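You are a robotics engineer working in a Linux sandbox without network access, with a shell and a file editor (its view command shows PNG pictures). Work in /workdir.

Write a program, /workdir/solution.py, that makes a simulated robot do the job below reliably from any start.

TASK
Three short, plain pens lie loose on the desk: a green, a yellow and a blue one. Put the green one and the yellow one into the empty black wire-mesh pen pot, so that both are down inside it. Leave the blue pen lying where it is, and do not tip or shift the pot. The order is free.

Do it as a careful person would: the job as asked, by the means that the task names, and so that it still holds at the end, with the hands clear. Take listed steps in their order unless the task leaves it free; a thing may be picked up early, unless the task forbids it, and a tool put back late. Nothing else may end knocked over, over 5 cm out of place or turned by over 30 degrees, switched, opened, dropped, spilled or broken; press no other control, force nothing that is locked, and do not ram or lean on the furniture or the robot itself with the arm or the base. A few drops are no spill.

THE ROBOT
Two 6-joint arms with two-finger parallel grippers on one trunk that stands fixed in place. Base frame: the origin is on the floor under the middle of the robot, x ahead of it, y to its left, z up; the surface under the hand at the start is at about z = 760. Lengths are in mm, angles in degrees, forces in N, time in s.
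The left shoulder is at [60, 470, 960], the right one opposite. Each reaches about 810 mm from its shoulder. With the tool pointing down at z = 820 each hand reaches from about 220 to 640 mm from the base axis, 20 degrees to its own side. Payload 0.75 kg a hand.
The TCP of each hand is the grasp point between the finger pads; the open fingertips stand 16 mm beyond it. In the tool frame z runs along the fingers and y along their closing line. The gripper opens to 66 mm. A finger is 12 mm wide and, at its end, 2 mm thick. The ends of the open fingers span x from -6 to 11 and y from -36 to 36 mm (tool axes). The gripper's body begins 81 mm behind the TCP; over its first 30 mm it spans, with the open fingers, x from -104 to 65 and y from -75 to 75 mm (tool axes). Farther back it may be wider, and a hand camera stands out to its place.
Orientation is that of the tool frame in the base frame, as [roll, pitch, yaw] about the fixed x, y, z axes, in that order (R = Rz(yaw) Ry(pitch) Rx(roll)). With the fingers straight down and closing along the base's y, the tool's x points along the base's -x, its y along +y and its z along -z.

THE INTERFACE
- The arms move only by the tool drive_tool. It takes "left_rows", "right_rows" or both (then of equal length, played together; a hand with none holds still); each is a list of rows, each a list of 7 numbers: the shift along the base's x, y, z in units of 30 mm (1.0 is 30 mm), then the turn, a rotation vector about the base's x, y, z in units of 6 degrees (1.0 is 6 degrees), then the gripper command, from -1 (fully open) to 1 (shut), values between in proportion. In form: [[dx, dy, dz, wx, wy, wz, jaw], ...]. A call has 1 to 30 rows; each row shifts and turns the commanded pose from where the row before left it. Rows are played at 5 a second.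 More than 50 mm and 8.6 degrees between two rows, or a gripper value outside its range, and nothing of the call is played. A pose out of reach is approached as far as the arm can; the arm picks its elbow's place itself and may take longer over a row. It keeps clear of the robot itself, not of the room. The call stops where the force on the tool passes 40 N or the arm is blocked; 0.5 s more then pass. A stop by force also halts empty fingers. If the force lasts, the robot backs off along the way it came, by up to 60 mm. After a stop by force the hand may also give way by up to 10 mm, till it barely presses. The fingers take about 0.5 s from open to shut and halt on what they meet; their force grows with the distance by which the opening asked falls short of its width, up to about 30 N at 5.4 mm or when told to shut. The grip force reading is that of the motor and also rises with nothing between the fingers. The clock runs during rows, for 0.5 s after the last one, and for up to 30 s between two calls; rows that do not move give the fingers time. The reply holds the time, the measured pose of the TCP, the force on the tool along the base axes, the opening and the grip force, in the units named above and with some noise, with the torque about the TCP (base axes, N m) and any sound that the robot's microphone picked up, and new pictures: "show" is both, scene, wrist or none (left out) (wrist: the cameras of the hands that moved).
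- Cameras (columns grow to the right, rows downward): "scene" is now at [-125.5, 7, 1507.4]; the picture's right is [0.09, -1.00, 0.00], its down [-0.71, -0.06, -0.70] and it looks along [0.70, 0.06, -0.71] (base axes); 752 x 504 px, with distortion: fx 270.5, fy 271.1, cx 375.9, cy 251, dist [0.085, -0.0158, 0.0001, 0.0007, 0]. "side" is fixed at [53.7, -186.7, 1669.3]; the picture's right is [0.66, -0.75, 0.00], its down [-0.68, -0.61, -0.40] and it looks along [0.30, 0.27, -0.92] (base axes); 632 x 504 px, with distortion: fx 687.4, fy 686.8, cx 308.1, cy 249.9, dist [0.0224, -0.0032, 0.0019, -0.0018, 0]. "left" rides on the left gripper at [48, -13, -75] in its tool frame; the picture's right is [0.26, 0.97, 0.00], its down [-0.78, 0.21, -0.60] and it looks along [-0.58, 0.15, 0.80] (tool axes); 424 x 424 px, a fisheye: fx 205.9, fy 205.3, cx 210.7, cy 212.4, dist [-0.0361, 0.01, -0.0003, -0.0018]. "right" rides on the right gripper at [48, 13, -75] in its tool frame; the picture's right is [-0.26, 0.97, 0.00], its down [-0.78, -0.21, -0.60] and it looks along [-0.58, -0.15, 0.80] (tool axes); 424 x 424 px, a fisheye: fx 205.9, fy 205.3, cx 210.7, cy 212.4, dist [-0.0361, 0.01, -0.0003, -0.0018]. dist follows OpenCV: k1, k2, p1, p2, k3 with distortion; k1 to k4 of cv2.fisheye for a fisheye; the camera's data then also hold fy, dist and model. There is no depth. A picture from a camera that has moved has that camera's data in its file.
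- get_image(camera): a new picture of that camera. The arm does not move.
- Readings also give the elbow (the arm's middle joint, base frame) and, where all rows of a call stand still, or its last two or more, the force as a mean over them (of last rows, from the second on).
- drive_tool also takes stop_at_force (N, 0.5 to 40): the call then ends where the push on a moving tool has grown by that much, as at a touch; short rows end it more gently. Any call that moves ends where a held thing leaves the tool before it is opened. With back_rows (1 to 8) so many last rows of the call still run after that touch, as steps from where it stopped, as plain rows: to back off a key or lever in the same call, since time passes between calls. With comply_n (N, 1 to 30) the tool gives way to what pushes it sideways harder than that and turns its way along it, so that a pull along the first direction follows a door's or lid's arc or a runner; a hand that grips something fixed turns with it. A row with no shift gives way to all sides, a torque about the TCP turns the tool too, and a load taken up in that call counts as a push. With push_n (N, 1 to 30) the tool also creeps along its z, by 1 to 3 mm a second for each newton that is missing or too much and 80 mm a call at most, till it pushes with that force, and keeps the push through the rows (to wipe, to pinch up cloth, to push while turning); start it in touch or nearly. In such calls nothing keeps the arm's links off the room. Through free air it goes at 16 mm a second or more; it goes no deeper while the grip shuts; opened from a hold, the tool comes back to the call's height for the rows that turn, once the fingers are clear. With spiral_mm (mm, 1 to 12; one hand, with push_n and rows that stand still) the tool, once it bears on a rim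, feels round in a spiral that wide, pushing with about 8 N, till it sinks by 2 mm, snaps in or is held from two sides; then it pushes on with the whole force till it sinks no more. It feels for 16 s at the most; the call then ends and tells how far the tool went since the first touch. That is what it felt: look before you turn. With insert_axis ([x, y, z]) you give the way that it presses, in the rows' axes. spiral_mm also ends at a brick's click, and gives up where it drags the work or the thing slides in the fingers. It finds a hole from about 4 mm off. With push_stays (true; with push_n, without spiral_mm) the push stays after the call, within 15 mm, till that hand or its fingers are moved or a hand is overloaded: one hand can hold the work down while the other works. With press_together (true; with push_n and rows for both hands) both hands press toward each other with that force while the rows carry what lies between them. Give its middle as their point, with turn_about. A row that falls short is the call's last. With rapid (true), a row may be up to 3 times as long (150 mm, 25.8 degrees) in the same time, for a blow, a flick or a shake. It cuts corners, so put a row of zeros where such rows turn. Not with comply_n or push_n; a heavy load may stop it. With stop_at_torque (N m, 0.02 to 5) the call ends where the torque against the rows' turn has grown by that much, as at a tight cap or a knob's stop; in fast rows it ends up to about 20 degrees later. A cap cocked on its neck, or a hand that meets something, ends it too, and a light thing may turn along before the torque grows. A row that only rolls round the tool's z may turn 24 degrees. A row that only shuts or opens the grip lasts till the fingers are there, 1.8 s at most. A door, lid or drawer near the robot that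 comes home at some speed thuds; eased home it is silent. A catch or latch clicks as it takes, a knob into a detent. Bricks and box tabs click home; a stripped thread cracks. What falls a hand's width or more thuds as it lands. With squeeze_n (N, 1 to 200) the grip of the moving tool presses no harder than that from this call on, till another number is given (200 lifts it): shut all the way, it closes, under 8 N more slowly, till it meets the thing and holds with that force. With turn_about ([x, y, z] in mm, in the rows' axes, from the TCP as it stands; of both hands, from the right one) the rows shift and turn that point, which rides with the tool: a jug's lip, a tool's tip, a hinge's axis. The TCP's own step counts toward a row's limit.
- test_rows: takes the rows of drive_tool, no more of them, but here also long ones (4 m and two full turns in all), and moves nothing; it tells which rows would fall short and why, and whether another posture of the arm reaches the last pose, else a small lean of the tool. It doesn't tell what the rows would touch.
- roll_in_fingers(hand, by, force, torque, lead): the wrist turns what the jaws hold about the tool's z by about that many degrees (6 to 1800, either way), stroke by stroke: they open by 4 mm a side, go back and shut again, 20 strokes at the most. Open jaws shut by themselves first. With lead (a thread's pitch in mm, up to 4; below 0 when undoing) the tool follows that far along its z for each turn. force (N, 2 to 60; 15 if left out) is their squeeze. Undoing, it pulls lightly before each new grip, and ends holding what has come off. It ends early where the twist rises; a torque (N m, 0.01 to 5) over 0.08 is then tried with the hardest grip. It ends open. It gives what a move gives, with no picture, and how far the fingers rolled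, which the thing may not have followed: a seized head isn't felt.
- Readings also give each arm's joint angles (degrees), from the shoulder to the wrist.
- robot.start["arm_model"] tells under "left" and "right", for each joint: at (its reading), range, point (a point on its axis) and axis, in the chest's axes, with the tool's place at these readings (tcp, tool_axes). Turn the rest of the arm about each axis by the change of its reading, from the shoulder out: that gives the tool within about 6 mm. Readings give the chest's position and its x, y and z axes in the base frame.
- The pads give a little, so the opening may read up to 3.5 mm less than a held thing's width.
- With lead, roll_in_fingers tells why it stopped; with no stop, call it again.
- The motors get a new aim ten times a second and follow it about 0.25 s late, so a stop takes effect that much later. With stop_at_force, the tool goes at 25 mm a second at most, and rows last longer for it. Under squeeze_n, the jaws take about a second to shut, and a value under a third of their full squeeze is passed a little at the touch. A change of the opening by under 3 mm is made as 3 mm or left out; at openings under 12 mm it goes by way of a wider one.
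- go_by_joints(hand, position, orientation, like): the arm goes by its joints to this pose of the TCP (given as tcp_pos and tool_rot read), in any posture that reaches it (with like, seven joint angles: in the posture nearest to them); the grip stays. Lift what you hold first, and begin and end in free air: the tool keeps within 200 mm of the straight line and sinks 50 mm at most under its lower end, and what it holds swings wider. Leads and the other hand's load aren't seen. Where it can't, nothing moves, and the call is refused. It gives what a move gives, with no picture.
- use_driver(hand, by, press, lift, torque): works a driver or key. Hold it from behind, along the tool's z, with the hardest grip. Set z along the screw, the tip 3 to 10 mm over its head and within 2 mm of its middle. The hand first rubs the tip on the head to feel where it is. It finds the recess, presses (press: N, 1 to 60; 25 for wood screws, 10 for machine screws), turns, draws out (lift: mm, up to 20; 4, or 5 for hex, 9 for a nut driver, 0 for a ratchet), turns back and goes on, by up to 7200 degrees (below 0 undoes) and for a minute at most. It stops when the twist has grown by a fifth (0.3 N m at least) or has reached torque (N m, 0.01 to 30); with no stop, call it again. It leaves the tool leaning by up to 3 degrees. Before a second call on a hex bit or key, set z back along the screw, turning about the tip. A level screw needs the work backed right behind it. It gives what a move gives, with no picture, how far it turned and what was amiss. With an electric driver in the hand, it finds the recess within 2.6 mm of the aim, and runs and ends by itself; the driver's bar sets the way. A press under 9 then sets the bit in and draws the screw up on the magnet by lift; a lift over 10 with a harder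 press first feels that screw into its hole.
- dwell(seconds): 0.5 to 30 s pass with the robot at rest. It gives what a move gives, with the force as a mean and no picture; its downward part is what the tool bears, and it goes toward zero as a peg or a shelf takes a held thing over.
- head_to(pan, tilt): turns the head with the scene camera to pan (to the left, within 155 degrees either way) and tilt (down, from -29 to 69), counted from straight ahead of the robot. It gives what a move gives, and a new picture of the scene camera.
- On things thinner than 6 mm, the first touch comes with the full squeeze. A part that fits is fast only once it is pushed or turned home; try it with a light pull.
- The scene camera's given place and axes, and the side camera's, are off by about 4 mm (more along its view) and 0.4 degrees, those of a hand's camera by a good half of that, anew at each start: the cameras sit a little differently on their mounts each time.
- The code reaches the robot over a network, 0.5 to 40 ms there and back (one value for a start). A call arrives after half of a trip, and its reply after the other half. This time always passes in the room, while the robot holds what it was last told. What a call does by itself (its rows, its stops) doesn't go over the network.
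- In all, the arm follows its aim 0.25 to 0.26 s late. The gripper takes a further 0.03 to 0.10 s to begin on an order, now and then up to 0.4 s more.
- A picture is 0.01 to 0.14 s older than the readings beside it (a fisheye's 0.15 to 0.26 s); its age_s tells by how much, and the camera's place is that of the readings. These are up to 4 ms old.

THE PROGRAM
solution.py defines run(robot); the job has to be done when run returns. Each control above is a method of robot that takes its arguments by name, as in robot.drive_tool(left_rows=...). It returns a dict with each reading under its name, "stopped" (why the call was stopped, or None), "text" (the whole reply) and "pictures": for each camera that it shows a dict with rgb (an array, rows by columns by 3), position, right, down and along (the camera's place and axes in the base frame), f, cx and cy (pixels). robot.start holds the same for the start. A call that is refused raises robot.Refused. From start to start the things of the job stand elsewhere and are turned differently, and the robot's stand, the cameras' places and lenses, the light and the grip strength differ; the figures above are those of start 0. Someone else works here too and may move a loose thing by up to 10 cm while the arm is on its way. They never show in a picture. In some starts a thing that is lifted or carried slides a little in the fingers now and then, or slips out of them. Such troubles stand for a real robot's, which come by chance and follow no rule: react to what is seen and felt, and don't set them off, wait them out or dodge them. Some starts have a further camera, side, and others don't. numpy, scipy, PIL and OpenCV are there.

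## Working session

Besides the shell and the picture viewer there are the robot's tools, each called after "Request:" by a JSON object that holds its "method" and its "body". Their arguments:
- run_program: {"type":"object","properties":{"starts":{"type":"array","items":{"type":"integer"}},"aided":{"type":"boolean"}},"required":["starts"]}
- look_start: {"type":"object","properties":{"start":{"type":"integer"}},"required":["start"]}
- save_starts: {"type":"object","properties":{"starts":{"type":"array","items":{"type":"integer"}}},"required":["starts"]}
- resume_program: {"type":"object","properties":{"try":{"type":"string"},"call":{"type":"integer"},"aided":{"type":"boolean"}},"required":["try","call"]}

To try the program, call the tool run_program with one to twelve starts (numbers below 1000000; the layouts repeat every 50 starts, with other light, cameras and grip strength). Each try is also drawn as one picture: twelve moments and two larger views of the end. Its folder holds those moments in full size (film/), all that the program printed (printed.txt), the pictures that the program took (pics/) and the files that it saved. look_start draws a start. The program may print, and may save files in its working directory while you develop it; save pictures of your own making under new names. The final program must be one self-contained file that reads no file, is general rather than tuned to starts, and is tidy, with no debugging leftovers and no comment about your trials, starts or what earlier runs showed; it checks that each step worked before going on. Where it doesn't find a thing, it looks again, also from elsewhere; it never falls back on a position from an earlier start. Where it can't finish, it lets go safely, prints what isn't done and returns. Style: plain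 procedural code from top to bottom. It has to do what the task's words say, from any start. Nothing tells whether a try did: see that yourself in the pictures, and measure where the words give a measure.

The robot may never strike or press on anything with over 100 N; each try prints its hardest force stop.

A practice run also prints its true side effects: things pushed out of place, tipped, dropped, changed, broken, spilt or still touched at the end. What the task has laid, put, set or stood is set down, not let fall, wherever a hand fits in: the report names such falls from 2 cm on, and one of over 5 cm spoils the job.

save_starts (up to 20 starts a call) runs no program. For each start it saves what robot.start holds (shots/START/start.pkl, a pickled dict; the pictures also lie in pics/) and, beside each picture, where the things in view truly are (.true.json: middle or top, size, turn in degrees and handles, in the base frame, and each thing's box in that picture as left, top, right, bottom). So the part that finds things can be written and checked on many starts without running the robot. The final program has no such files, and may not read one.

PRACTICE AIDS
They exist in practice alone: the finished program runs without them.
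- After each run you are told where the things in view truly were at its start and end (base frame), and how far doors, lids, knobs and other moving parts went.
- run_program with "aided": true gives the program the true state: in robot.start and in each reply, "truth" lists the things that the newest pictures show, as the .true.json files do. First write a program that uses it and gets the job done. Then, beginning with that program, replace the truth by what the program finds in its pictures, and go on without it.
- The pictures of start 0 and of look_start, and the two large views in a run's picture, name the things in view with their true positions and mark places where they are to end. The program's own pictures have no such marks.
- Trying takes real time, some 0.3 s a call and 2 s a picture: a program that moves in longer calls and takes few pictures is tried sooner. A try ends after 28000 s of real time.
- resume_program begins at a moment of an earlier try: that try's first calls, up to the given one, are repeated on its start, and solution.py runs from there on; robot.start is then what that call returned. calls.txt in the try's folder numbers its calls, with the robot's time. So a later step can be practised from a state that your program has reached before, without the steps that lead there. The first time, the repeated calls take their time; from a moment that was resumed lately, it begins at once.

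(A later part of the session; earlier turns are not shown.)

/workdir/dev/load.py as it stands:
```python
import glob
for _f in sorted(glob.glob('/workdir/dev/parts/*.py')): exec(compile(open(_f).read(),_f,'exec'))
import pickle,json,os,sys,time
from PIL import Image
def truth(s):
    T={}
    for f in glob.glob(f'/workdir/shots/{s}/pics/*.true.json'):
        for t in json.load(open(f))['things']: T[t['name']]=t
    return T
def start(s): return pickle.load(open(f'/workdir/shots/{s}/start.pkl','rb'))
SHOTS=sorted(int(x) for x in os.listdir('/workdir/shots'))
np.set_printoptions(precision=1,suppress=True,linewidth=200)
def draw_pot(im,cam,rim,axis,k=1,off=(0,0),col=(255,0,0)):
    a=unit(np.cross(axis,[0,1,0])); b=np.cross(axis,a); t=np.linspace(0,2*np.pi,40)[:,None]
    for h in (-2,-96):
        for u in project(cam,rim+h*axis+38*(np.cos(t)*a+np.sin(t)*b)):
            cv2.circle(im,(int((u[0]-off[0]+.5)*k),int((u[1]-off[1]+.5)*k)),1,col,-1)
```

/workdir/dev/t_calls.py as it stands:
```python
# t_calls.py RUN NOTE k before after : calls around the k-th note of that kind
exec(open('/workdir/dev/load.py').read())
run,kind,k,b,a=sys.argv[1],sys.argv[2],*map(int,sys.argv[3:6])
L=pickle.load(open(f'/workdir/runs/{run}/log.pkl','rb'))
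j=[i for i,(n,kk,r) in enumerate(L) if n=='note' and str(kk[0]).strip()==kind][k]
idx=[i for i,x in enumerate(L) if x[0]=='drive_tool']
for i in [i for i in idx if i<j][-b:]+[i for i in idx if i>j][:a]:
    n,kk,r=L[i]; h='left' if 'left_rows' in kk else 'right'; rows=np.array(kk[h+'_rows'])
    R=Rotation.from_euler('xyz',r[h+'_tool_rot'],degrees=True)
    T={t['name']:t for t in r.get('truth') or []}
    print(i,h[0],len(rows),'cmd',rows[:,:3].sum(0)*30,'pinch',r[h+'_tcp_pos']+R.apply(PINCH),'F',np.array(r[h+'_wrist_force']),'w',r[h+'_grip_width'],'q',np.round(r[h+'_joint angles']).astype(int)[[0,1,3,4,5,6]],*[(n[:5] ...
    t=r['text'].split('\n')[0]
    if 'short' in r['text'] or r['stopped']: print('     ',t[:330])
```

Request:
{"method": "run_program", "body": {"starts": [2,8,10,12,14,15,16,17,18,19], "aided": true}}

```text
start 2: the program ran to its end; ended at 256 s after 136 calls; force stops 0; side effects: none; picture: runs/023_start2/film.png
truly, at the start (base frame, mm): green mini pen middle [450.0, -120.0, 763.0], turned -70.0 degrees; pen pot middle [387.0, 57.0, 809.0], turned 92.0 degrees; yellow mini pen middle [450.0, 120.0, 763.0], turned -110.0 degrees; blue mini pen middle [450.0, 220.0, 763.0], turned -110.0 degrees; paste brush middle [373.0, 400.0, 765.0], turned -90.0 degrees; floral pocket mirror middle [591.0, -145.0, 765.0], turned -130.0 degrees; cream note card middle [590.0, 190.0, 761.0], turned -90.0 degrees; lemon print bag clip lever middle [627.0, -268.0, 781.0], turned to -0.0 degrees (shut 0.0, open 20.0); lemon print bag clip middle [630.0, -267.0, 775.0], turned -69.0 degrees; order pad middle [635.0, 40.0, 764.0], turned -86.0 degrees; ink pad lid middle [584.0, 380.0, 775.0], turned to -0.0 degrees (shut 0.0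, open 178.0); ink pad middle [584.0, 380.0, 767.0], turned -90.0 degrees; paper flower middle [640.0, 285.0, 760.0], turned -80.0 degrees; pink flower magnet middle [688.0, -202.0, 783.0], turned -90.0 degrees
truly, at the end (base frame, mm): green mini pen middle [390.0, 53.0, 785.0], turned 154.0 degrees; pen pot middle [387.0, 57.0, 809.0], turned 92.0 degrees; yellow mini pen middle [381.0, 56.0, 785.0], turned 73.0 degrees; paste brush middle [373.0, 400.0, 765.0], turned -90.0 degrees; blue mini pen middle [450.0, 220.0, 763.0], turned -110.0 degrees; ink pad lid middle [584.0, 380.0, 775.0], turned to -0.0 degrees (shut 0.0, open 178.0); ink pad middle [584.0, 380.0, 767.0], turned -90.0 degrees; long marker cap middle [621.0, -368.0, 775.0], turned 83.0 degrees; lemon print bag clip lever middle [627.0, -268.0, 781.0], turned to -0.0 degrees (shut 0.0, open 20.0); grey floral bag clip lever middle [620.0, -232.0, 781.0], turned to -0.0 degrees (shut 0.0, open 20.0); cream note card middle [590.0, 190.0, 761.0], turned -90.0 degrees; rubber stamp middle [600.0, 490.0, 799.0], turned -90.0 degrees; lemon print bag clip middle [630.0, -267.0, 775.0], turned -69.0 degrees; paper flower middle [640.0, 285.0, 760.0], turned -80.0 degrees; floral pocket mirror middle [591.0, -145.0, 765.0], turned -130.0 degrees; lilac crystal pen middle [655.0, -352.0, 774.0], turned 85.0 degrees
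truly, parts that move: lemon print bag clip lever turns from 0 (shut) to 20 (open) degrees: -0 at the start, -0 to -0 on the way, -0 at the end; ink pad lid turns from 0 (shut) to 178 (open) degrees: -0 at the start, -0 to -0 on the way, -0 at the end; grey floral bag clip lever turns from 0 (shut) to 20 (open) degrees: -0 at the start, -0 to -0 on the way, -0 at the end; correction tape supply reel turns from 0 (shut) to 360 (open) degrees: -0 at the start, -0 to -0 on the way, -0 at the end; top left drawer cabinet drawer slides from 0 (shut) to 315 (open) mm: 0 at the start, 0 to 0 on the way, 0 at the end
Looking again: the left arm stopped: stopped in row 4 (left hand): the held thing left the tool; the commanded pose is now the measured one.
Done: the green and the yellow pen are in the pot.

start 8: the program ran to its end; ended at 186 s after 101 calls; force stops 0; side effects: none; picture: runs/023_start8/film.png
truly, at the start (base frame, mm): green mini pen middle [400.0, -120.0, 763.0], turned -70.0 degrees; pen pot middle [387.0, 13.0, 809.0], turned -169.0 degrees; yellow mini pen middle [400.0, 120.0, 763.0], turned -110.0 degrees; blue mini pen middle [400.0, 220.0, 763.0], turned -110.0 degrees; cream note card middle [540.0, 190.0, 761.0], turned -90.0 degrees; paste brush middle [323.0, 400.0, 765.0], turned -90.0 degrees; order pad middle [585.0, 40.0, 764.0], turned -86.0 degrees; paper flower middle [590.0, 285.0, 760.0], turned -80.0 degrees; ink pad lid middle [534.0, 380.0, 775.0], turned to -0.0 degrees (shut 0.0, open 178.0); ink pad middle [534.0, 380.0, 767.0], turned -90.0 degrees; green note card middle [640.0, 190.0, 761.0], turned -90.0 degrees; floral pocket mirror middle [541.0, -145.0, 765.0], turned -130.0 degrees
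truly, at the end (base frame, mm): green mini pen middle [390.0, 11.0, 785.0], turned 135.0 degrees; pen pot middle [387.0, 13.0, 809.0], turned -169.0 degrees; yellow mini pen middle [381.0, 9.0, 787.0], turned -88.0 degrees; paste brush middle [323.0, 400.0, 765.0], turned -90.0 degrees; blue mini pen middle [400.0, 220.0, 763.0], turned -110.0 degrees; ink pad lid middle [534.0, 380.0, 775.0], turned to -0.0 degrees (shut 0.0, open 178.0); ink pad middle [534.0, 380.0, 767.0], turned -90.0 degrees; long marker cap middle [571.0, -368.0, 775.0], turned 83.0 degrees; lemon print bag clip lever middle [577.0, -268.0, 781.0], turned to -0.0 degrees (shut 0.0, open 20.0); grey floral bag clip lever middle [570.0, -232.0, 781.0], turned to -0.0 degrees (shut 0.0, open 20.0); lemon print bag clip middle [580.0, -267.0, 775.0], turned -69.0 degrees; rubber stamp middle [550.0, 490.0, 799.0], turned -90.0 degrees; cream note card middle [540.0, 190.0, 761.0], turned -90.0 degrees; lilac crystal pen middle [605.0, -352.0, 774.0], turned 85.0 degrees; paper flower middle [590.0, 285.0, 760.0], turned -80.0 degrees; floral pocket mirror middle [541.0, -145.0, 765.0], turned -130.0 degrees
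truly, parts that move: ink pad lid turns from 0 (shut) to 178 (open) degrees: -0 at the start, -0 to -0 on the way, -0 at the end; lemon print bag clip lever turns from 0 (shut) to 20 (open) degrees: -0 at the start, -0 to -0 on the way, -0 at the end; grey floral bag clip lever turns from 0 (shut) to 20 (open) degrees: -0 at the start, -0 to -0 on the way, -0 at the end
Done: the green and the yellow pen are in the pot.

start 10: the program ran to its end; ended at 185 s after 102 calls; force stops 0; side effects: none; picture: runs/023_start10/film.png
truly, at the start (base frame, mm): green mini pen middle [400.0, -120.0, 763.0], turned -70.0 degrees; pen pot middle [409.0, 4.0, 809.0], turned -162.0 degrees; yellow mini pen middle [400.0, 120.0, 763.0], turned -110.0 degrees; floral pocket mirror middle [541.0, -145.0, 765.0], turned -130.0 degrees; blue mini pen middle [400.0, 220.0, 763.0], turned -110.0 degrees; grey floral bag clip lever middle [570.0, -232.0, 781.0], turned to -0.0 degrees (shut 0.0, open 20.0); lemon print bag clip lever middle [577.0, -268.0, 781.0], turned to -0.0 degrees (shut 0.0, open 20.0); lemon print bag clip middle [580.0, -267.0, 775.0], turned -69.0 degrees; yellow flower magnet middle [636.0, -226.0, 783.0], turned -90.0 degrees; long marker cap middle [571.0, -368.0, 775.0], turned 83.0 degrees; order pad middle [585.0, 40.0, 764.0], turned -86.0 degrees; paste brush middle [323.0, 400.0, 765.0], turned -90.0 degrees; floral click pen middle [616.0, -306.0, 774.0], turned 85.0 degrees; cream note card middle [540.0, 190.0, 761.0], turned -90.0 degrees; mint sticky note pad middle [654.0, -217.0, 774.0], turned -85.0 degrees; teal highlighter middle [629.0, -320.0, 776.0], turned 82.0 degrees
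truly, at the end (base frame, mm): green mini pen middle [409.0, 4.0, 783.0], turned 128.0 degrees; pen pot middle [409.0, 4.0, 809.0], turned -162.0 degrees; yellow mini pen middle [402.0, -1.0, 787.0], turned 47.0 degrees; paste brush middle [323.0, 400.0, 765.0], turned -90.0 degrees; blue mini pen middle [400.0, 220.0, 763.0], turned -110.0 degrees; ink pad lid middle [534.0, 380.0, 775.0], turned to -0.0 degrees (shut 0.0, open 178.0); ink pad middle [534.0, 380.0, 767.0], turned -90.0 degrees; long marker cap middle [571.0, -368.0, 775.0], turned 83.0 degrees; lemon print bag clip lever middle [577.0, -268.0, 781.0], turned to -0.0 degrees (shut 0.0, open 20.0); grey floral bag clip lever middle [570.0, -232.0, 781.0], turned to -0.0 degrees (shut 0.0, open 20.0); lemon print bag clip middle [580.0, -267.0, 775.0], turned -69.0 degrees; rubber stamp middle [550.0, 490.0, 799.0], turned -90.0 degrees; cream note card middle [540.0, 190.0, 761.0], turned -90.0 degrees; lilac crystal pen middle [605.0, -352.0, 774.0], turned 85.0 degrees; paper flower middle [590.0, 285.0, 760.0], turned -80.0 degrees; floral pocket mirror middle [541.0, -145.0, 765.0], turned -130.0 degrees
truly, parts that move: grey floral bag clip lever turns from 0 (shut) to 20 (open) degrees: -0 at the start, -0 to -0 on the way, -0 at the end; lemon print bag clip lever turns from 0 (shut) to 20 (open) degrees: -0 at the start, -0 to -0 on the way, -0 at the end; ink pad lid turns from 0 (shut) to 178 (open) degrees: -0 at the start, -0 to -0 on the way, -0 at the end
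Done: the green and the yellow pen are in the pot.

start 12: the program ran to its end; ended at 184 s after 100 calls; force stops 0; side effects: none; picture: runs/023_start12/film.png
truly, at the start (base frame, mm): green mini pen middle [450.0, -120.0, 763.0], turned -70.0 degrees; pen pot middle [432.0, -14.0, 809.0], turned -5.0 degrees; yellow mini pen middle [450.0, 120.0, 763.0], turned -110.0 degrees; blue mini pen middle [450.0, 220.0, 763.0], turned -110.0 degrees; floral pocket mirror middle [591.0, -145.0, 765.0], turned -130.0 degrees; cream note card middle [590.0, 190.0, 761.0], turned -90.0 degrees; paste brush middle [373.0, 400.0, 765.0], turned -90.0 degrees; grey floral bag clip lever middle [620.0, -232.0, 781.0], turned to -0.0 degrees (shut 0.0, open 20.0); grey floral bag clip middle [622.0, -230.0, 775.0], turned -55.0 degrees; lemon print bag clip lever middle [627.0, -268.0, 781.0], turned to -0.0 degrees (shut 0.0, open 20.0); order pad middle [635.0, 40.0, 764.0], turned -86.0 degrees; lemon print bag clip middle [630.0, -267.0, 775.0], turned -69.0 degrees; ink pad lid middle [584.0, 380.0, 775.0], turned to -0.0 degrees (shut 0.0, open 178.0); paper flower middle [640.0, 285.0, 760.0], turned -80.0 degrees
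truly, at the end (base frame, mm): green mini pen middle [436.0, -20.0, 785.0], turned 22.0 degrees; pen pot middle [432.0, -14.0, 809.0], turned -5.0 degrees; yellow mini pen middle [424.0, -17.0, 787.0], turned 115.0 degrees; paste brush middle [373.0, 400.0, 765.0], turned -90.0 degrees; blue mini pen middle [450.0, 220.0, 763.0], turned -110.0 degrees; ink pad lid middle [584.0, 380.0, 775.0], turned to -0.0 degrees (shut 0.0, open 178.0); ink pad middle [584.0, 380.0, 767.0], turned -90.0 degrees; long marker cap middle [621.0, -368.0, 775.0], turned 83.0 degrees; lemon print bag clip lever middle [627.0, -268.0, 781.0], turned to -0.0 degrees (shut 0.0, open 20.0); grey floral bag clip lever middle [620.0, -232.0, 781.0], turned to -0.0 degrees (shut 0.0, open 20.0); lemon print bag clip middle [630.0, -267.0, 775.0], turned -69.0 degrees; grey floral bag clip middle [622.0, -230.0, 775.0], turned -55.0 degrees; rubber stamp middle [600.0, 490.0, 799.0], turned -90.0 degrees; cream note card middle [590.0, 190.0, 761.0], turned -90.0 degrees; floral pocket mirror middle [591.0, -145.0, 765.0], turned -130.0 degrees; lilac crystal pen middle [655.0, -352.0, 774.0], turned 85.0 degrees
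truly, parts that move: grey floral bag clip lever turns from 0 (shut) to 20 (open) degrees: -0 at the start, -0 to -0 on the way, -0 at the end; lemon print bag clip lever turns from 0 (shut) to 20 (open) degrees: -0 at the start, -0 to -0 on the way, -0 at the end; ink pad lid turns from 0 (shut) to 178 (open) degrees: -0 at the start, -0 to -0 on the way, -0 at the end; top left drawer cabinet drawer slides from 0 (shut) to 315 (open) mm: 0 at the start, 0 to 0 on the way, 0 at the end
Done: the green and the yellow pen are in the pot.

start 14: the program ran to its end; ended at 186 s after 102 calls; force stops 0; side effects: none; picture: runs/023_start14/film.png
truly, at the start (base frame, mm): green mini pen middle [450.0, -170.0, 763.0], turned -70.0 degrees; pen pot middle [392.0, -69.0, 809.0], turned -55.0 degrees; yellow mini pen middle [450.0, 70.0, 763.0], turned -110.0 degrees; blue mini pen middle [450.0, 170.0, 763.0], turned -110.0 degrees; floral pocket mirror middle [591.0, -195.0, 765.0], turned -130.0 degrees; paste brush middle [373.0, 350.0, 765.0], turned -90.0 degrees; grey floral bag clip lever middle [620.0, -282.0, 781.0], turned to -0.0 degrees (shut 0.0, open 20.0)
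truly, at the end (base frame, mm): green mini pen middle [391.0, -69.0, 784.0], turned 168.0 degrees; pen pot middle [392.0, -69.0, 809.0], turned -55.0 degrees; yellow mini pen middle [391.0, -77.0, 786.0], turned 72.0 degrees; paste brush middle [373.0, 350.0, 765.0], turned -90.0 degrees; blue mini pen middle [450.0, 170.0, 763.0], turned -110.0 degrees; ink pad lid middle [584.0, 330.0, 775.0], turned to -0.0 degrees (shut 0.0, open 178.0); ink pad middle [584.0, 330.0, 767.0], turned -90.0 degrees; grey floral bag clip lever middle [620.0, -282.0, 781.0], turned to -0.0 degrees (shut 0.0, open 20.0); lemon print bag clip lever middle [627.0, -318.0, 781.0], turned to -0.0 degrees (shut 0.0, open 20.0); grey floral bag clip middle [622.0, -280.0, 775.0], turned -55.0 degrees; floral pocket mirror middle [591.0, -195.0, 765.0], turned -130.0 degrees; lemon print bag clip middle [630.0, -317.0, 775.0], turned -69.0 degrees; rubber stamp middle [600.0, 440.0, 799.0], turned -90.0 degrees; lilac crystal pen middle [655.0, -402.0, 774.0], turned 85.0 degrees; teal highlighter middle [679.0, -370.0, 776.0], turned 82.0 degrees; floral click pen middle [666.0, -356.0, 774.0], turned 85.0 degrees
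truly, parts that move: grey floral bag clip lever turns from 0 (shut) to 20 (open) degrees: -0 at the start, -0 to -0 on the way, -0 at the end; ink pad lid turns from 0 (shut) to 178 (open) degrees: -0 at the start, -0 to -0 on the way, -0 at the end; lemon print bag clip lever turns from 0 (shut) to 20 (open) degrees: -0 at the start, -0 to -0 on the way, -0 at the end; correction tape supply reel turns from 0 (shut) to 360 (open) degrees: -0 at the start, -0 to -0 on the way, -0 at the end; top left drawer cabinet drawer slides from 0 (shut) to 315 (open) mm: 0 at the start, 0 to 0 on the way, 0 at the end
Done: the green and the yellow pen are in the pot.

start 15: the program ran to its end; ended at 186 s after 102 calls; force stops 0; side effects: none; picture: runs/023_start15/film.png
truly, at the start (base frame, mm): green mini pen middle [400.0, -120.0, 763.0], turned -70.0 degrees; pen pot middle [425.0, -42.0, 809.0], turned 12.0 degrees; yellow mini pen middle [400.0, 120.0, 763.0], turned -110.0 degrees; blue mini pen middle [400.0, 220.0, 763.0], turned -110.0 degrees; cream note card middle [540.0, 190.0, 761.0], turned -90.0 degrees; paste brush middle [323.0, 400.0, 765.0], turned -90.0 degrees; floral pocket mirror middle [541.0, -145.0, 765.0], turned -130.0 degrees; order pad middle [585.0, 40.0, 764.0], turned -86.0 degrees; grey floral bag clip lever middle [570.0, -232.0, 781.0], turned to -0.0 degrees (shut 0.0, open 20.0); ink pad lid middle [534.0, 380.0, 775.0], turned to -0.0 degrees (shut 0.0, open 178.0); paper flower middle [590.0, 285.0, 760.0], turned -80.0 degrees; grey floral bag clip middle [572.0, -230.0, 775.0], turned -55.0 degrees; ink pad middle [534.0, 380.0, 767.0], turned -90.0 degrees; lemon print bag clip lever middle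 [577.0, -268.0, 781.0], turned to -0.0 degrees (shut 0.0, open 20.0); lemon print bag clip middle [580.0, -267.0, 775.0], turned -69.0 degrees; green note card middle [640.0, 190.0, 761.0], turned -90.0 degrees
truly, at the end (base frame, mm): green mini pen middle [426.0, -44.0, 784.0], turned 163.0 degrees; pen pot middle [425.0, -42.0, 809.0], turned 12.0 degrees; yellow mini pen middle [418.0, -47.0, 787.0], turned 70.0 degrees; paste brush middle [323.0, 400.0, 765.0], turned -90.0 degrees; blue mini pen middle [400.0, 220.0, 763.0], turned -110.0 degrees; ink pad lid middle [534.0, 380.0, 775.0], turned to -0.0 degrees (shut 0.0, open 178.0); ink pad middle [534.0, 380.0, 767.0], turned -90.0 degrees; long marker cap middle [571.0, -368.0, 775.0], turned 83.0 degrees; lemon print bag clip lever middle [577.0, -268.0, 781.0], turned to -0.0 degrees (shut 0.0, open 20.0); grey floral bag clip lever middle [570.0, -232.0, 781.0], turned to -0.0 degrees (shut 0.0, open 20.0); lemon print bag clip middle [580.0, -267.0, 775.0], turned -69.0 degrees; grey floral bag clip middle [572.0, -230.0, 775.0], turned -55.0 degrees; rubber stamp middle [550.0, 490.0, 799.0], turned -90.0 degrees; cream note card middle [540.0, 190.0, 761.0], turned -90.0 degrees; lilac crystal pen middle [605.0, -352.0, 774.0], turned 85.0 degrees; paper flower middle [590.0, 285.0, 760.0], turned -80.0 degrees
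truly, parts that move: grey floral bag clip lever turns from 0 (shut) to 20 (open) degrees: -0 at the start, -0 to -0 on the way, -0 at the end; ink pad lid turns from 0 (shut) to 178 (open) degrees: -0 at the start, -0 to -0 on the way, -0 at the end; lemon print bag clip lever turns from 0 (shut) to 20 (open) degrees: -0 at the start, -0 to -0 on the way, -0 at the end; blue pocket notebook cover turns from 0 (shut) to 175 (open) degrees: -0 at the start, -0 to -0 on the way, -0 at the end; correction tape supply reel turns from 0 (shut) to 360 (open) degrees: -0 at the start, -0 to -0 on the way, -0 at the end
Done: the green and the yellow pen are in the pot.

start 16: the program ran to its end; ended at 185 s after 100 calls; force stops 0; side effects: none; picture: runs/023_start16/film.png
truly, at the start (base frame, mm): green mini pen middle [400.0, -120.0, 763.0], turned -70.0 degrees; pen pot middle [366.0, 36.0, 809.0], turned -126.0 degrees; yellow mini pen middle [400.0, 120.0, 763.0], turned -110.0 degrees; blue mini pen middle [400.0, 220.0, 763.0], turned -110.0 degrees; floral pocket mirror middle [541.0, -145.0, 765.0], turned -130.0 degrees; cream note card middle [540.0, 190.0, 761.0], turned -90.0 degrees; lemon print bag clip lever middle [577.0, -268.0, 781.0], turned to -0.0 degrees (shut 0.0, open 20.0); order pad middle [585.0, 40.0, 764.0], turned -86.0 degrees; lemon print bag clip middle [580.0, -267.0, 775.0], turned -69.0 degrees; paste brush middle [323.0, 400.0, 765.0], turned -90.0 degrees; pink flower magnet middle [638.0, -202.0, 783.0], turned -90.0 degrees; yellow flower magnet middle [636.0, -226.0, 783.0], turned -90.0 degrees; paper flower middle [590.0, 285.0, 760.0], turned -80.0 degrees; long marker cap middle [571.0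, -368.0, 775.0], turned 83.0 degrees; green note card middle [640.0, 190.0, 761.0], turned -90.0 degrees; ink pad lid middle [534.0, 380.0, 775.0], turned to -0.0 degrees (shut 0.0, open 178.0)
truly, at the end (base frame, mm): green mini pen middle [366.0, 36.0, 783.0], turned 151.0 degrees; pen pot middle [366.0, 36.0, 809.0], turned -126.0 degrees; yellow mini pen middle [358.0, 31.0, 786.0], turned -151.0 degrees; paste brush middle [323.0, 400.0, 765.0], turned -90.0 degrees; blue mini pen middle [400.0, 220.0, 763.0], turned -110.0 degrees; ink pad lid middle [534.0, 380.0, 775.0], turned to -0.0 degrees (shut 0.0, open 178.0); ink pad middle [534.0, 380.0, 767.0], turned -90.0 degrees; long marker cap middle [571.0, -368.0, 775.0], turned 83.0 degrees; lemon print bag clip lever middle [577.0, -268.0, 781.0], turned to -0.0 degrees (shut 0.0, open 20.0); grey floral bag clip lever middle [570.0, -232.0, 781.0], turned to -0.0 degrees (shut 0.0, open 20.0); cream note card middle [540.0, 190.0, 761.0], turned -90.0 degrees; lilac crystal pen middle [605.0, -352.0, 774.0], turned 85.0 degrees; rubber stamp middle [550.0, 490.0, 799.0], turned -90.0 degrees; floral pocket mirror middle [541.0, -145.0, 765.0], turned -130.0 degrees; teal highlighter middle [629.0, -320.0, 776.0], turned 82.0 degrees; paper flower middle [590.0, 285.0, 760.0], turned -80.0 degrees
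truly, parts that move: lemon print bag clip lever turns from 0 (shut) to 20 (open) degrees: -0 at the start, -0 to -0 on the way, -0 at the end; ink pad lid turns from 0 (shut) to 178 (open) degrees: -0 at the start, -0 to -0 on the way, -0 at the end; grey floral bag clip lever turns from 0 (shut) to 20 (open) degrees: -0 at the start, -0 to -0 on the way, -0 at the end; correction tape supply reel turns from 0 (shut) to 360 (open) degrees: -0 at the start, -0 to -0 on the way, -0 at the end
Done: the green and the yellow pen are in the pot.

start 17: the program ran to its end; ended at 190 s after 101 calls; force stops 0; side effects: none; picture: runs/023_start17/film.png
truly, at the start (base frame, mm): green mini pen middle [450.0, -70.0, 763.0], turned -70.0 degrees; pen pot middle [387.0, 5.0, 809.0], turned 21.0 degrees; yellow mini pen middle [450.0, 170.0, 763.0], turned -110.0 degrees; blue mini pen middle [450.0, 270.0, 763.0], turned -110.0 degrees; cream note card middle [590.0, 240.0, 761.0], turned -90.0 degrees; order pad middle [635.0, 90.0, 764.0], turned -86.0 degrees; paste brush middle [373.0, 450.0, 765.0], turned -90.0 degrees; floral pocket mirror middle [591.0, -95.0, 765.0], turned -130.0 degrees
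truly, at the end (base frame, mm): green mini pen middle [387.0, 4.0, 783.0], turned 160.0 degrees; pen pot middle [387.0, 5.0, 809.0], turned 21.0 degrees; yellow mini pen middle [381.0, -1.0, 787.0], turned 53.0 degrees; paste brush middle [373.0, 450.0, 765.0], turned -90.0 degrees; blue mini pen middle [450.0, 270.0, 763.0], turned -110.0 degrees; ink pad lid middle [584.0, 430.0, 775.0], turned to -0.0 degrees (shut 0.0, open 178.0); long marker cap middle [621.0, -318.0, 775.0], turned 83.0 degrees; ink pad middle [584.0, 430.0, 767.0], turned -90.0 degrees; cream note card middle [590.0, 240.0, 761.0], turned -90.0 degrees; lemon print bag clip lever middle [627.0, -218.0, 781.0], turned to -0.0 degrees (shut 0.0, open 20.0); grey floral bag clip lever middle [620.0, -182.0, 781.0], turned to -0.0 degrees (shut 0.0, open 20.0); paper flower middle [640.0, 335.0, 760.0], turned -80.0 degrees; lilac crystal pen middle [655.0, -302.0, 774.0], turned 85.0 degrees; white pencil middle [675.0, -313.0, 774.0], turned 83.0 degrees; rubber stamp middle [600.0, 540.0, 799.0], turned -90.0 degrees; teal highlighter middle [679.0, -270.0, 776.0], turned 82.0 degrees
truly, parts that move: ink pad lid turns from 0 (shut) to 178 (open) degrees: -0 at the start, -0 to -0 on the way, -0 at the end; lemon print bag clip lever turns from 0 (shut) to 20 (open) degrees: -0 at the start, -0 to -0 on the way, -0 at the end; correction tape supply reel turns from 0 (shut) to 360 (open) degrees: -0 at the start, -0 to -0 on the way, -0 at the end; grey floral bag clip lever turns from 0 (shut) to 20 (open) degrees: -0 at the start, -0 to -0 on the way, -0 at the end; top left drawer cabinet drawer slides from 0 (shut) to 315 (open) mm: 0 at the start, 0 to 0 on the way, 0 at the end
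Done: the green and the yellow pen are in the pot.

start 18: the program ran to its end; ended at 189 s after 104 calls; force stops 0; side effects: none; picture: runs/023_start18/film.png
truly, at the start (base frame, mm): green mini pen middle [400.0, -70.0, 763.0], turned -70.0 degrees; pen pot middle [415.0, 60.0, 809.0], turned 118.0 degrees; yellow mini pen middle [400.0, 170.0, 763.0], turned -110.0 degrees; blue mini pen middle [400.0, 270.0, 763.0], turned -110.0 degrees; cream note card middle [540.0, 240.0, 761.0], turned -90.0 degrees; floral pocket mirror middle [541.0, -95.0, 765.0], turned -130.0 degrees; paste brush middle [323.0, 450.0, 765.0], turned -90.0 degrees; grey floral bag clip lever middle [570.0, -182.0, 781.0], turned to -0.0 degrees (shut 0.0, open 20.0); grey floral bag clip middle [571.0, -180.0, 775.0], turned -55.0 degrees; lemon print bag clip lever middle [577.0, -218.0, 781.0], turned to -0.0 degrees (shut 0.0, open 20.0); lemon print bag clip middle [580.0, -217.0, 775.0], turned -69.0 degrees; ink pad lid middle [534.0, 430.0, 775.0], turned to -0.0 degrees (shut 0.0, open 178.0); paper flower middle [590.0, 335.0, 760.0], turned -80.0 degrees; ink pad middle [534.0, 430.0, 767.0], turned -90.0 degrees; order pad middle [585.0, 90.0, 764.0], turned -86.0 degrees; pink flower magnet middle [638.0, -152.0, 783.0], turned -90.0 degrees
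truly, at the end (base frame, mm): green mini pen middle [416.0, 60.0, 784.0], turned 86.0 degrees; pen pot middle [415.0, 60.0, 809.0], turned 118.0 degrees; yellow mini pen middle [421.0, 66.0, 786.0], turned 5.0 degrees; blue mini pen middle [400.0, 270.0, 763.0], turned -110.0 degrees; paste brush middle [323.0, 450.0, 765.0], turned -90.0 degrees; ink pad lid middle [534.0, 430.0, 775.0], turned to -0.0 degrees (shut 0.0, open 178.0); ink pad middle [534.0, 430.0, 767.0], turned -90.0 degrees; long marker cap middle [571.0, -318.0, 775.0], turned 83.0 degrees; cream note card middle [540.0, 240.0, 761.0], turned -90.0 degrees; lemon print bag clip lever middle [577.0, -218.0, 781.0], turned to -0.0 degrees (shut 0.0, open 20.0); lemon print bag clip middle [580.0, -217.0, 775.0], turned -69.0 degrees; grey floral bag clip lever middle [570.0, -182.0, 781.0], turned to -0.0 degrees (shut 0.0, open 20.0); paper flower middle [590.0, 335.0, 760.0], turned -80.0 degrees; lilac crystal pen middle [605.0, -302.0, 774.0], turned 85.0 degrees; grey floral bag clip middle [571.0, -180.0, 775.0], turned -55.0 degrees; white pencil middle [625.0, -313.0, 774.0], turned 83.0 degrees
truly, parts that move: grey floral bag clip lever turns from 0 (shut) to 20 (open) degrees: -0 at the start, -0 to -0 on the way, -0 at the end; lemon print bag clip lever turns from 0 (shut) to 20 (open) degrees: -0 at the start, -0 to -0 on the way, -0 at the end; ink pad lid turns from 0 (shut) to 178 (open) degrees: -0 at the start, -0 to -0 on the way, -0 at the end
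Done: the green and the yellow pen are in the pot.

start 19: the program ran to its end; ended at 190 s after 103 calls; force stops 0; side effects: none; picture: runs/023_start19/film.png
truly, at the start (base frame, mm): green mini pen middle [400.0, -120.0, 763.0], turned -70.0 degrees; pen pot middle [339.0, -13.0, 809.0], turned 64.0 degrees; yellow mini pen middle [400.0, 120.0, 763.0], turned -110.0 degrees; blue mini pen middle [400.0, 220.0, 763.0], turned -110.0 degrees; cream note card middle [540.0, 190.0, 761.0], turned -90.0 degrees; order pad middle [585.0, 40.0, 764.0], turned -86.0 degrees; paste brush middle [323.0, 400.0, 765.0], turned -90.0 degrees; paper flower middle [590.0, 285.0, 760.0], turned -80.0 degrees; green note card middle [640.0, 190.0, 761.0], turned -90.0 degrees; floral pocket mirror middle [541.0, -145.0, 765.0], turned -130.0 degrees; ink pad lid middle [534.0, 380.0, 775.0], turned to -0.0 degrees (shut 0.0, open 178.0); ink pad middle [534.0, 380.0, 767.0], turned -90.0 degrees
truly, at the end (base frame, mm): green mini pen middle [339.0, -13.0, 783.0], turned 142.0 degrees; pen pot middle [339.0, -13.0, 809.0], turned 64.0 degrees; yellow mini pen middle [333.0, -20.0, 786.0], turned 39.0 degrees; paste brush middle [323.0, 400.0, 765.0], turned -90.0 degrees; blue mini pen middle [400.0, 220.0, 763.0], turned -110.0 degrees; ink pad lid middle [534.0, 380.0, 775.0], turned to -0.0 degrees (shut 0.0, open 178.0); ink pad middle [534.0, 380.0, 767.0], turned -90.0 degrees; long marker cap middle [571.0, -368.0, 775.0], turned 83.0 degrees; lemon print bag clip lever middle [577.0, -268.0, 781.0], turned to -0.0 degrees (shut 0.0, open 20.0); grey floral bag clip lever middle [570.0, -232.0, 781.0], turned to -0.0 degrees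 (shut 0.0, open 20.0); lemon print bag clip middle [580.0, -267.0, 775.0], turned -69.0 degrees; grey floral bag clip middle [572.0, -230.0, 775.0], turned -55.0 degrees; rubber stamp middle [550.0, 490.0, 799.0], turned -90.0 degrees; cream note card middle [540.0, 190.0, 761.0], turned -90.0 degrees; lilac crystal pen middle [605.0, -352.0, 774.0], turned 85.0 degrees; paper flower middle [590.0, 285.0, 760.0], turned -80.0 degrees
truly, parts that move: ink pad lid turns from 0 (shut) to 178 (open) degrees: -0 at the start, -0 to -0 on the way, -0 at the end; lemon print bag clip lever turns from 0 (shut) to 20 (open) degrees: -0 at the start, -0 to -0 on the way, -0 at the end; grey floral bag clip lever turns from 0 (shut) to 20 (open) degrees: -0 at the start, -0 to -0 on the way, -0 at the end
Done: the green and the yellow pen are in the pot.
```

```bash
cd /workdir; python3 dev/summ.py 023; for s in 2 8 10 12 14 15 16 17 18 19; do echo "-- $s"; grep -h "^again\|^soft\|^shut\|^down\|TROUBLE" runs/023_start$s/notes.txt | cut -c1-110; done
```

```text
023_start2 pot(387,57) d0.0 gIN yIN blue d0 | w5.2 rel25/13 w7.6 T:left arm stopped: r4 held thing left tool; c w5.2 rel15/7
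023_start8 pot(387,13) d0.0 gIN yIN blue d0 | w5.2 rel20/10 w6.3 rel20/12
023_start10 pot(409,4) d0.0 gIN yIN blue d0 | w5.4 rel20/10 w5.1 rel20/10
023_start12 pot(432,-14) d0.0 gIN yIN blue d0 | w5.3 rel20/9 w5.3 rel25/13
023_start14 pot(392,-69) d0.0 gIN yIN blue d0 | w5.3 rel15/7 w5.2 rel40/16
023_start15 pot(425,-42) d0.0 gIN yIN blue d0 | w6.0 rel20/11 w5.3 rel25/13
023_start16 pot(366,36) d0.0 gIN yIN blue d0 | w5.3 rel20/10 w5.4 rel20/10
023_start17 pot(387,5) d0.0 gIN yIN blue d0 | w6.2 rel15/8 w5.3 rel20/10
023_start18 pot(415,60) d0.0 gIN yIN blue d0 | w5.1 rel40/17 w5.4 rel20/12
023_start19 pot(339,-13) d0.0 gIN yIN blue d0 | w5.5 rel20/10 w5.2 rel20/10
-- 2
again inset=9.0 tilt=38.0 yaw=0.0 roll=0.0 cost=0.23 gap=62.24 colour=green
soft [ 1.5  4.2 -0.1] 5.6 (-3.8 -4.1 5.4)
shut [ 1.   3.8 -1.1] 9.0 5.2 (-1.3 -3.3 5.5)
down [-0.7 -1.   0.2] [384.6  60.4 864.9] 0.55
again inset=9.0 tilt=32.0 yaw=-30.0 roll=-8.0 cost=23.99 gap=13.12 colour=yellow
soft [ 2.8 -5.   3.1] 7.6 (-4.1 1.8 4.7)
shut [ 2.8 -5.1  3.2] 9.0 7.6 (-2.9 2.0 4.4)
TROUBLE the left arm stopped: stopped in row 4 (left hand): the held thing left the tool; the commanded pose i
again inset=9.0 tilt=38.0 yaw=-20.0 roll=-8.0 cost=10.66 gap=17.07 colour=yellow
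soft [-1.3 -7.3 -2.8] 6.0 (-2.1 2.2 5.5)
shut [-0.4 -7.6 -2.7] 9.0 5.2 (0.8 -0.2 4.1)
down [-0.8  1.1 -1.5] [381.7  47.  861.9] 0.51
-- 8
again inset=9.0 tilt=38.0 yaw=0.0 roll=0.0 cost=0.0 gap=24.45 colour=green
soft [2.7 0.1 2.7] 5.9 (-3.5 -5.4 5.2)
shut [ 2.6 -0.1  2.5] 9.0 5.2 (-3.0 -6.6 3.7)
down [ 0.6 -1.4  0.6] [389.    7.8 854.2] 0.54
again inset=9.0 tilt=32.0 yaw=0.0 roll=0.0 cost=4.05 gap=16.38 colour=yellow
soft [ 2.2 -1.7 -0.5] 6.3 (-1.2 4.4 4.5)
shut [ 2.2 -1.7 -0.5] 9.0 6.3 (0.2 5.2 4.5)
down [-0.9 -0.3  0.7] [385.5  13.2 859.9] 0.53
-- 10
again inset=9.0 tilt=38.0 yaw=0.0 roll=0.0 cost=0.0 gap=26.76 colour=green
soft [2.7 0.6 3.4] 5.9 (-1.3 -3.8 5.8)
shut [2.7 1.  3.4] 9.0 5.4 (-1.4 -3.4 4.4)
down [-0.1 -0.9 -0.6] [407.9   4.  857.1] 0.55
again inset=9.0 tilt=32.0 yaw=-10.0 roll=0.0 cost=6.87 gap=18.49 colour=yellow
soft [-0.5 -4.3 -3.2] 5.7 (-1.8 4.5 5.6)
shut [-0.5 -4.6 -3.1] 9.0 5.1 (-1.2 2.7 2.7)
down [-0.2  0.8  1.4] [403.4  -9.4 868.1] 0.56
-- 12
again inset=9.0 tilt=38.0 yaw=0.0 roll=0.0 cost=0.36 gap=43.91 colour=green
soft [-0.2  1.3  2.3] 6.0 (-4.4 -6.3 4.9)
shut [-0.2  1.4  2.2] 9.0 5.3 (-5.3 -5.9 4.7)
down [-2.1 -1.4  1.4] [432.3 -22.7 856.4] 0.5
again inset=9.0 tilt=38.0 yaw=0.0 roll=0.0 cost=0.0 gap=54.55 colour=yellow
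soft [ 1.  -0.8  2.1] 6.0 (-3.3 1.9 3.6)
shut [ 0.8 -0.5  1.9] 9.0 5.3 (-3.7 5.4 3.9)
down [-0.7 -0.2 -0.1] [430.8 -15.7 858.5] 0.54
-- 14
again inset=9.0 tilt=38.0 yaw=0.0 roll=0.0 cost=1.68 gap=15.71 colour=green
soft [2.9 2.4 6.6] 5.9 (0.8 -0.7 5.6)
shut [2.8 2.1 6.5] 9.0 5.3 (-3.3 -4.1 5.7)
down [-1.1  1.1  0.1] [394.  -73.5 859.7] 0.55
again inset=9.0 tilt=38.0 yaw=0.0 roll=0.0 cost=0.0 gap=53.17 colour=yellow
soft [ 0.3 -3.1  2.4] 5.7 (-2.9 4.8 4.4)
shut [ 0.4 -3.1  2.4] 9.0 5.2 (-3.4 5.9 5.3)
down [1.7 2.3 1.1] [394.9 -68.  850.8] 0.56
-- 15
again inset=9.0 tilt=32.0 yaw=0.0 roll=0.0 cost=3.84 gap=20.0 colour=green
soft [1.6 4.7 2.1] 6.0 (0.4 -1.3 5.0)
shut [1.4 4.6 1.9] 9.0 6.0 (0.5 -1.6 5.0)
down [-0.8 -1.8 -1.3] [420.6 -33.  859.8] 0.51
again inset=9.0 tilt=32.0 yaw=0.0 roll=0.0 cost=3.83 gap=17.44 colour=yellow
soft [ 1.2 -4.4  1.6] 6.0 (-1.1 2.1 4.8)
shut [ 0.7 -4.5  1.2] 9.0 5.3 (-2.1 2.5 3.1)
down [-0.9 -0.1  0.7] [422.  -48.5 862.7] 0.5
-- 16
again inset=9.0 tilt=38.0 yaw=10.0 roll=0.0 cost=3.03 gap=22.95 colour=green
soft [ 1.1  2.2 -0.2] 5.8 (-3.4 -6.7 5.9)
shut [ 1.4  3.1 -0.1] 9.0 5.3 (-3.8 -3.9 4.9)
down [ 0.9 -2.  -1.7] [363.8  36.8 859. ] 0.58
again inset=9.0 tilt=38.0 yaw=0.0 roll=0.0 cost=0.25 gap=16.58 colour=yellow
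soft [ 1.6 -0.3  5.9] 6.0 (-4.8 4.6 3.2)
shut [ 1.7 -0.3  5.6] 9.0 5.4 (-4.0 5.6 3.6)
down [1.  2.1 1. ] [366.6  36.9 856.7] 0.56
-- 17
again inset=9.0 tilt=38.0 yaw=30.0 roll=8.0 cost=16.79 gap=30.18 colour=green
soft [2.3 2.5 3.8] 6.5 (-2.4 -2.0 5.1)
shut [2.3 2.5 3.8] 9.0 6.2 (-2.0 -1.4 4.9)
down [-0.4 -1.4 -1.2] [387.    4.  857.7] 0.54
again inset=9.0 tilt=38.0 yaw=10.0 roll=0.0 cost=1.0 gap=63.12 colour=yellow
soft [ 0.9 -0.7  1. ] 6.0 (-2.3 4.5 7.1)
shut [ 0.9 -0.6  1. ] 9.0 5.3 (-5.2 7.2 6.7)
down [0.  0.4 0.1] [386.3   2.  862.6] 0.56
-- 18
again inset=9.0 tilt=38.0 yaw=10.0 roll=0.0 cost=1.0 gap=24.69 colour=green
soft [1.1 3.6 3.4] 5.8 (-3.8 -4.3 6.9)
shut [1.2 3.9 3.5] 9.0 5.1 (-2.2 -4.3 6.2)
down [-1.8 -0.2  1.1] [409.4  68.8 858.5] 0.53
again inset=9.0 tilt=32.0 yaw=0.0 roll=0.0 cost=3.94 gap=25.18 colour=yellow
soft [ 0.8 -0.9  0.5] 6.1 (-1.6 1.8 2.8)
shut [ 1.1 -1.9  1.1] 9.0 5.4 (-0.9 0.7 3.1)
down [-1.1  1.6 -0.3] [416.3  62.  854.7] 0.53
-- 19
again inset=9.0 tilt=38.0 yaw=0.0 roll=0.0 cost=2.35 gap=13.66 colour=green
soft [2.9 2.2 1.2] 5.9 (-2.3 -3.1 5.5)
shut [2.4 0.9 0.5] 9.0 5.5 (-4.2 -6.1 5.8)
down [0.1 0.2 1. ] [339.5 -13.3 859.7] 0.52
again inset=9.0 tilt=38.0 yaw=0.0 roll=0.0 cost=0.21 gap=16.72 colour=yellow
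soft [ 2.5 -0.5 -0.4] 5.9 (-4.6 5.7 4.9)
shut [ 2.5 -0.6 -0.4] 9.0 5.2 (-2.6 7.6 5.3)
down [ 0.2 -0.4 -1.8] [338.4 -11.6 857.9] 0.52
```

```bash
cd /workdir; python3 dev/t_calls.py 023_start2 TROUBLE 0 16 2 yellow | cut -c1-220; grep -n -A40 "^ROUND 1" runs/023_start2/notes.txt | grep -v "touch\|inside" | cut -c1-160; grep -A40 "^ROUND 2" runs/023_start2/notes.txt | grep -v "inside" | cut -c1-160
```

```text
116 l 30 cmd [-67.8  55.4 -11.3] pinch [376.7 204.2 968.7] F [14.1 -9.3  1.3] w 22.0 q [ 34  -5 116  18  42 124] ('pen p', [387.0, 57.0, 809.0], 760.0) ('yello', [450.0, 120.0, 763.0], 760.0)
117 l 8 cmd [-13.7  11.1  -2.4] pinch [363.5 216.  968.2] F [11.3 -8.9  0.5] w 22.0 q [ 32  -8 121  24  40 148] ('pen p', [387.0, 57.0, 809.0], 760.0) ('yello', [450.0, 120.0, 763.0], 760.0)
123 l 6 cmd [ 37.2 -36.9 -92.9] pinch [395.9 184.4 880.9] F [-10.8   8.7   2.7] w 22.0 q [ 34   8 122  38  23 133] ('pen p', [387.0, 57.0, 809.0], 760.0) ('yello', [450.0, 120.0, 763.0], 760.0)
128 l 5 cmd [ 18.9 -23.1 -58.2] pinch [417.  161.3 821.4] F [-9.3  8.2  4.8] w 22.0 q [ 35  20 118  57  17 113] ('pen p', [387.0, 57.0, 809.0], 760.0) ('yello', [450.0, 120.0, 763.0], 760.0)
133 l 4 cmd [  3.5 -26.5 -38.2] pinch [418.4 134.7 784.3] F [-8.6  6.7  7.4] w 22.0 q [ 38  28 114  60  13 113] ('pen p', [387.0, 57.0, 809.0], 760.0) ('yello', [450.0, 120.0, 763.0], 760.0)
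137 l 3 cmd [ 0.6 -3.5 -8.8] pinch [418.3 131.5 775.6] F [-8.1  7.8  7.5] w 22.0 q [ 39  30 113  64  12 108] ('pen p', [387.0, 57.0, 809.0], 760.0) ('yello', [450.0, 120.0, 763.0], 760.0)
138 l 3 cmd [-0.6 -0.6 -3. ] pinch [417.9 130.5 773. ] F [-8.2  6.1  7.6] w 22.0 q [ 39  30 113  66  12 106] ('pen p', [387.0, 57.0, 809.0], 760.0) ('yello', [450.0, 120.0, 763.0], 760.0)
140 l 3 cmd [-0.6 -0.6 -3. ] pinch [418.5 130.  771.3] F [-7.3  7.7  8.6] w 22.0 q [ 39  30 113  66  12 106] ('pen p', [387.0, 57.0, 809.0], 760.0) ('yello', [450.0, 120.0, 763.0], 760.0)
142 l 3 cmd [-0.6 -0.6 -3. ] pinch [418.3 128.7 768.3] F [-5.7  6.5  7.4] w 22.0 q [ 39  31 113  69  12 103] ('pen p', [387.0, 57.0, 809.0], 760.0) ('yello', [450.0, 120.0, 763.0], 760.0)
144 l 3 cmd [-0.6 -0.6 -3. ] pinch [417.9 128.4 766. ] F [-5.4  5.3  6.6] w 22.0 q [ 39  31 113  71  12 102] ('pen p', [387.0, 57.0, 809.0], 760.0) ('yello', [450.0, 120.0, 763.0], 760.0)
146 l 3 cmd [-0.6 -0.6 -3. ] pinch [419.1 127.3 765.6] F [-9.1 11.3 14.3] w 21.6 q [ 39  31 113  73  12 100] ('pen p', [387.0, 57.0, 809.0], 760.0) ('yello', [450.0, 120.0, 763.0], 760.0)
148 l 3 cmd [-0.6 -0.6 -3. ] pinch [420.  126.1 765.7] F [-8.8 12.4 16.3] w 21.6 q [ 39  32 113  75  11  98] ('pen p', [387.0, 57.0, 809.0], 760.0) ('yello', [450.0, 120.0, 763.0], 760.0)
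150 l 1 cmd [0.  0.  6.4] pinch [420.1 125.9 765.9] F [-1.9  5.5  6.3] w 22.0 q [ 39  32 112  72  11 101] ('pen p', [387.0, 57.0, 809.0], 760.0) ('yello', [450.0, 120.0, 763.0], 760.0)
152 l 4 cmd [0. 0. 0.] pinch [419.7 123.4 766.6] F [-4.1  1.8  4.7] w 7.6 q [ 40  32 112  70  11 103] ('pen p', [387.0, 57.0, 809.0], 760.0) ('yello', [448.0, 116.0, 763.0], 759.0)
154 l 4 cmd [0. 0. 0.] pinch [419.7 123.3 766.7] F [-2.9  2.   4.4] w 7.6 q [ 40  32 112  70  11 103] ('pen p', [387.0, 57.0, 809.0], 760.0) ('yello', [448.0, 116.0, 763.0], 759.0)
156 l 6 cmd [ 1.7 -2.4 42.8] pinch [417.9 125.  789. ] F [ 1.1 -2.1  0.8] w 0.0 q [ 39  28 112  55  13 118] ('pen p', [387.0, 57.0, 809.0], 760.0) ('yello', [445.0, 112.0, 763.0], 759.0)
      time: 149.8
159 l 4 cmd [0. 0. 0.] pinch [418. 125. 789.] F [ 0.2 -1.   0.4] w 0.0 q [ 39  28 112  55  13 118] ('pen p', [387.0, 57.0, 809.0], 760.0) ('yello', [445.0, 112.0, 763.0], 759.0)
160 l 4 cmd [0. 0. 0.] pinch [418.  125.7 788.6] F [-0.5  1.3 -0.7] w 12.8 q [ 39  28 112  54  13 118] ('pen p', [387.0, 57.0, 809.0], 760.0) ('yello', [445.0, 112.0, 763.0], 759.0)
46:ROUND 1
47-   pot [387.6  48.5 864.6] [-3.9  1.3] 0.8
50-   pot [380.8  54.  862. ] [-0.1 -0.4] 0.91
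51-   pen yellow 0.5 ([406.8 127.8 763.5] 75.0 -21.02)
52-   pen blue 0.42 ([407.8 230.4 763.5] 76.0 -21.3)
53-option yellow left inset=9.0 tilt=32.0 yaw=-30.0 roll=-8.0 cost=25.3 gap=12.34 20.0 12.03 12.03
54-   pot [384.1  60.1 856.4] [ 0.7 -0.8] 0.9
55-   pen yellow 0.45 ([411.2 134.1 763.5] 76.0 -20.7)
56-   pen blue 0.44 ([411.9 234.1 763.5] 75.5 -20.21)
57-again inset=9.0 tilt=32.0 yaw=-30.0 roll=-8.0 cost=23.99 gap=13.12 colour=yellow
58-pick 120.0 [-3.9  3.  -2.6]
59-   pot [383.3  56.5 857.6] [0.1 0.4] 0.93
60-   pen yellow 0.51 ([410.3 133.5 763.5] 75.0 -20.75)
61-pick 60.0 [ 1.7  0.7 -2.1]
62-   pot [381.9  54.9 854. ] [ 0.3 -1.2] 0.92
63-   pen yellow 0.52 ([408.9 133.6 763.5] 75.0 -21.01)
64-pick 20.0 [-2.5 -0.1  0.8]
65-   pen yellow 0.49 ([408.5 131.7 763.5] 75.5 -21.26)
72-   eased [420.1 125.9 765.9] (-1.9 5.5 6.3)
73-soft [ 2.8 -5.   3.1] 7.6 (-4.1 1.8 4.7)
74-shut [ 2.8 -5.1  3.2] 9.0 7.6 (-2.9 2.0 4.4)
75-STOPPED stopped in row 4 (left hand): the held thing left the tool; the commanded pose is now the measured one
76-TROUBLE the left arm stopped: stopped in row 4 (left hand): the held thing left the tool; the commanded pose is now the measured one
77-ROUND 2
78-   pot [381.7  58.2 867.3] [-0.4 -0.7] 0.78
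81-   pot [383.1  49.1 866.9] [-0.7  1.9] 0.88
82-   pen yellow 0.49 ([407.9 126.7 763.5] 77.0 -33.79)
83-   pen blue 0.45 ([410.9 229.3 763.5] 76.5 -21.47)
84-option yellow left inset=9.0 tilt=38.0 yaw=-20.0 roll=-8.0 cost=12.71 gap=15.8 15.0 8.78 8.78
85-   pot [384.8  64.7 853.3] [ 0.9 -0.7] 0.8
86-   pen yellow 0.44 ([410.7 139.3 763.5] 76.0 -32.5)
ROUND 2
   pot [381.7  58.2 867.3] [-0.4 -0.7] 0.78
   pot [383.1  49.1 866.9] [-0.7  1.9] 0.88
   pen yellow 0.49 ([407.9 126.7 763.5] 77.0 -33.79)
   pen blue 0.45 ([410.9 229.3 763.5] 76.5 -21.47)
option yellow left inset=9.0 tilt=38.0 yaw=-20.0 roll=-8.0 cost=12.71 gap=15.8 15.0 8.78 8.78
   pot [384.8  64.7 853.3] [ 0.9 -0.7] 0.8
   pen yellow 0.44 ([410.7 139.3 763.5] 76.0 -32.5)
   pen blue 0.44 ([417.6 237.1 763.5] 70.0 -20.06)
again inset=9.0 tilt=38.0 yaw=-20.0 roll=-8.0 cost=10.66 gap=17.07 colour=yellow
pick 120.0 [-0.4  2.2 -2.7]
   pot [382.4  59.7 852.8] [ 0.1 -1.1] 0.91
   pen yellow 0.49 ([407.2 136.8 763.5] 75.5 -32.92)
pick 60.0 [0.1 1.7 1. ]
   pot [380.1  59.7 854. ] [ 0.4 -0.2] 0.91
   pen yellow 0.51 ([405.3 136.9 763.5] 74.0 -33.31)
pick 20.0 [-1.4  0.7 -2.3]
   pen yellow 0.49 ([404.  135.8 763.5] 71.5 -33.18)
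   touch [411.4 132.3 772.6] (-9.3 8.2 5.7)
   touch [410.8 131.9 769.3] (-7.6 7.4 7.0)
   touch [411.  131.1 767.1] (-7.5 8.1 7.7)
   touch [410.  128.9 764.8] (-6.8 6.9 8.6)
   touch [409.7 128.5 761.8] (-9.2 9.2 9.8)
   touch [410.9 127.7 761.5] (-9.3 10.8 13.3)
   touch [411.8 126.6 761.2] (-14.3 15.5 19.6)
   eased [412.  126.5 761.2] (-8.2 11.1 12.0)
soft [-1.3 -7.3 -2.8] 6.0 (-2.1 2.2 5.5)
shut [-0.4 -7.6 -2.7] 9.0 5.2 (0.8 -0.2 4.1)
   tip 0.61 46.0
   pot [383.7  46.1 867.8] [-2.1  1.6] 0.6
release heading=127.21 tilt=15.0 fall=7.44 cost=7.44
   pot [378.8  49.7 865.9] [-0.2  1.5] 0.71
put 95.0 [378.4  52.1 866.3]
   tip 0.58 47.0
   offset [  9.1 -11.9 -28.7] 8.09
   pot [380.1  49.3 865. ] [ 0.8 -0.6] 0.74
put 55.0 [380.9  48.8 864.8]
   tip 0.61 46.0
   offset [  9.1 -11.9 -28.7] 7.44
```

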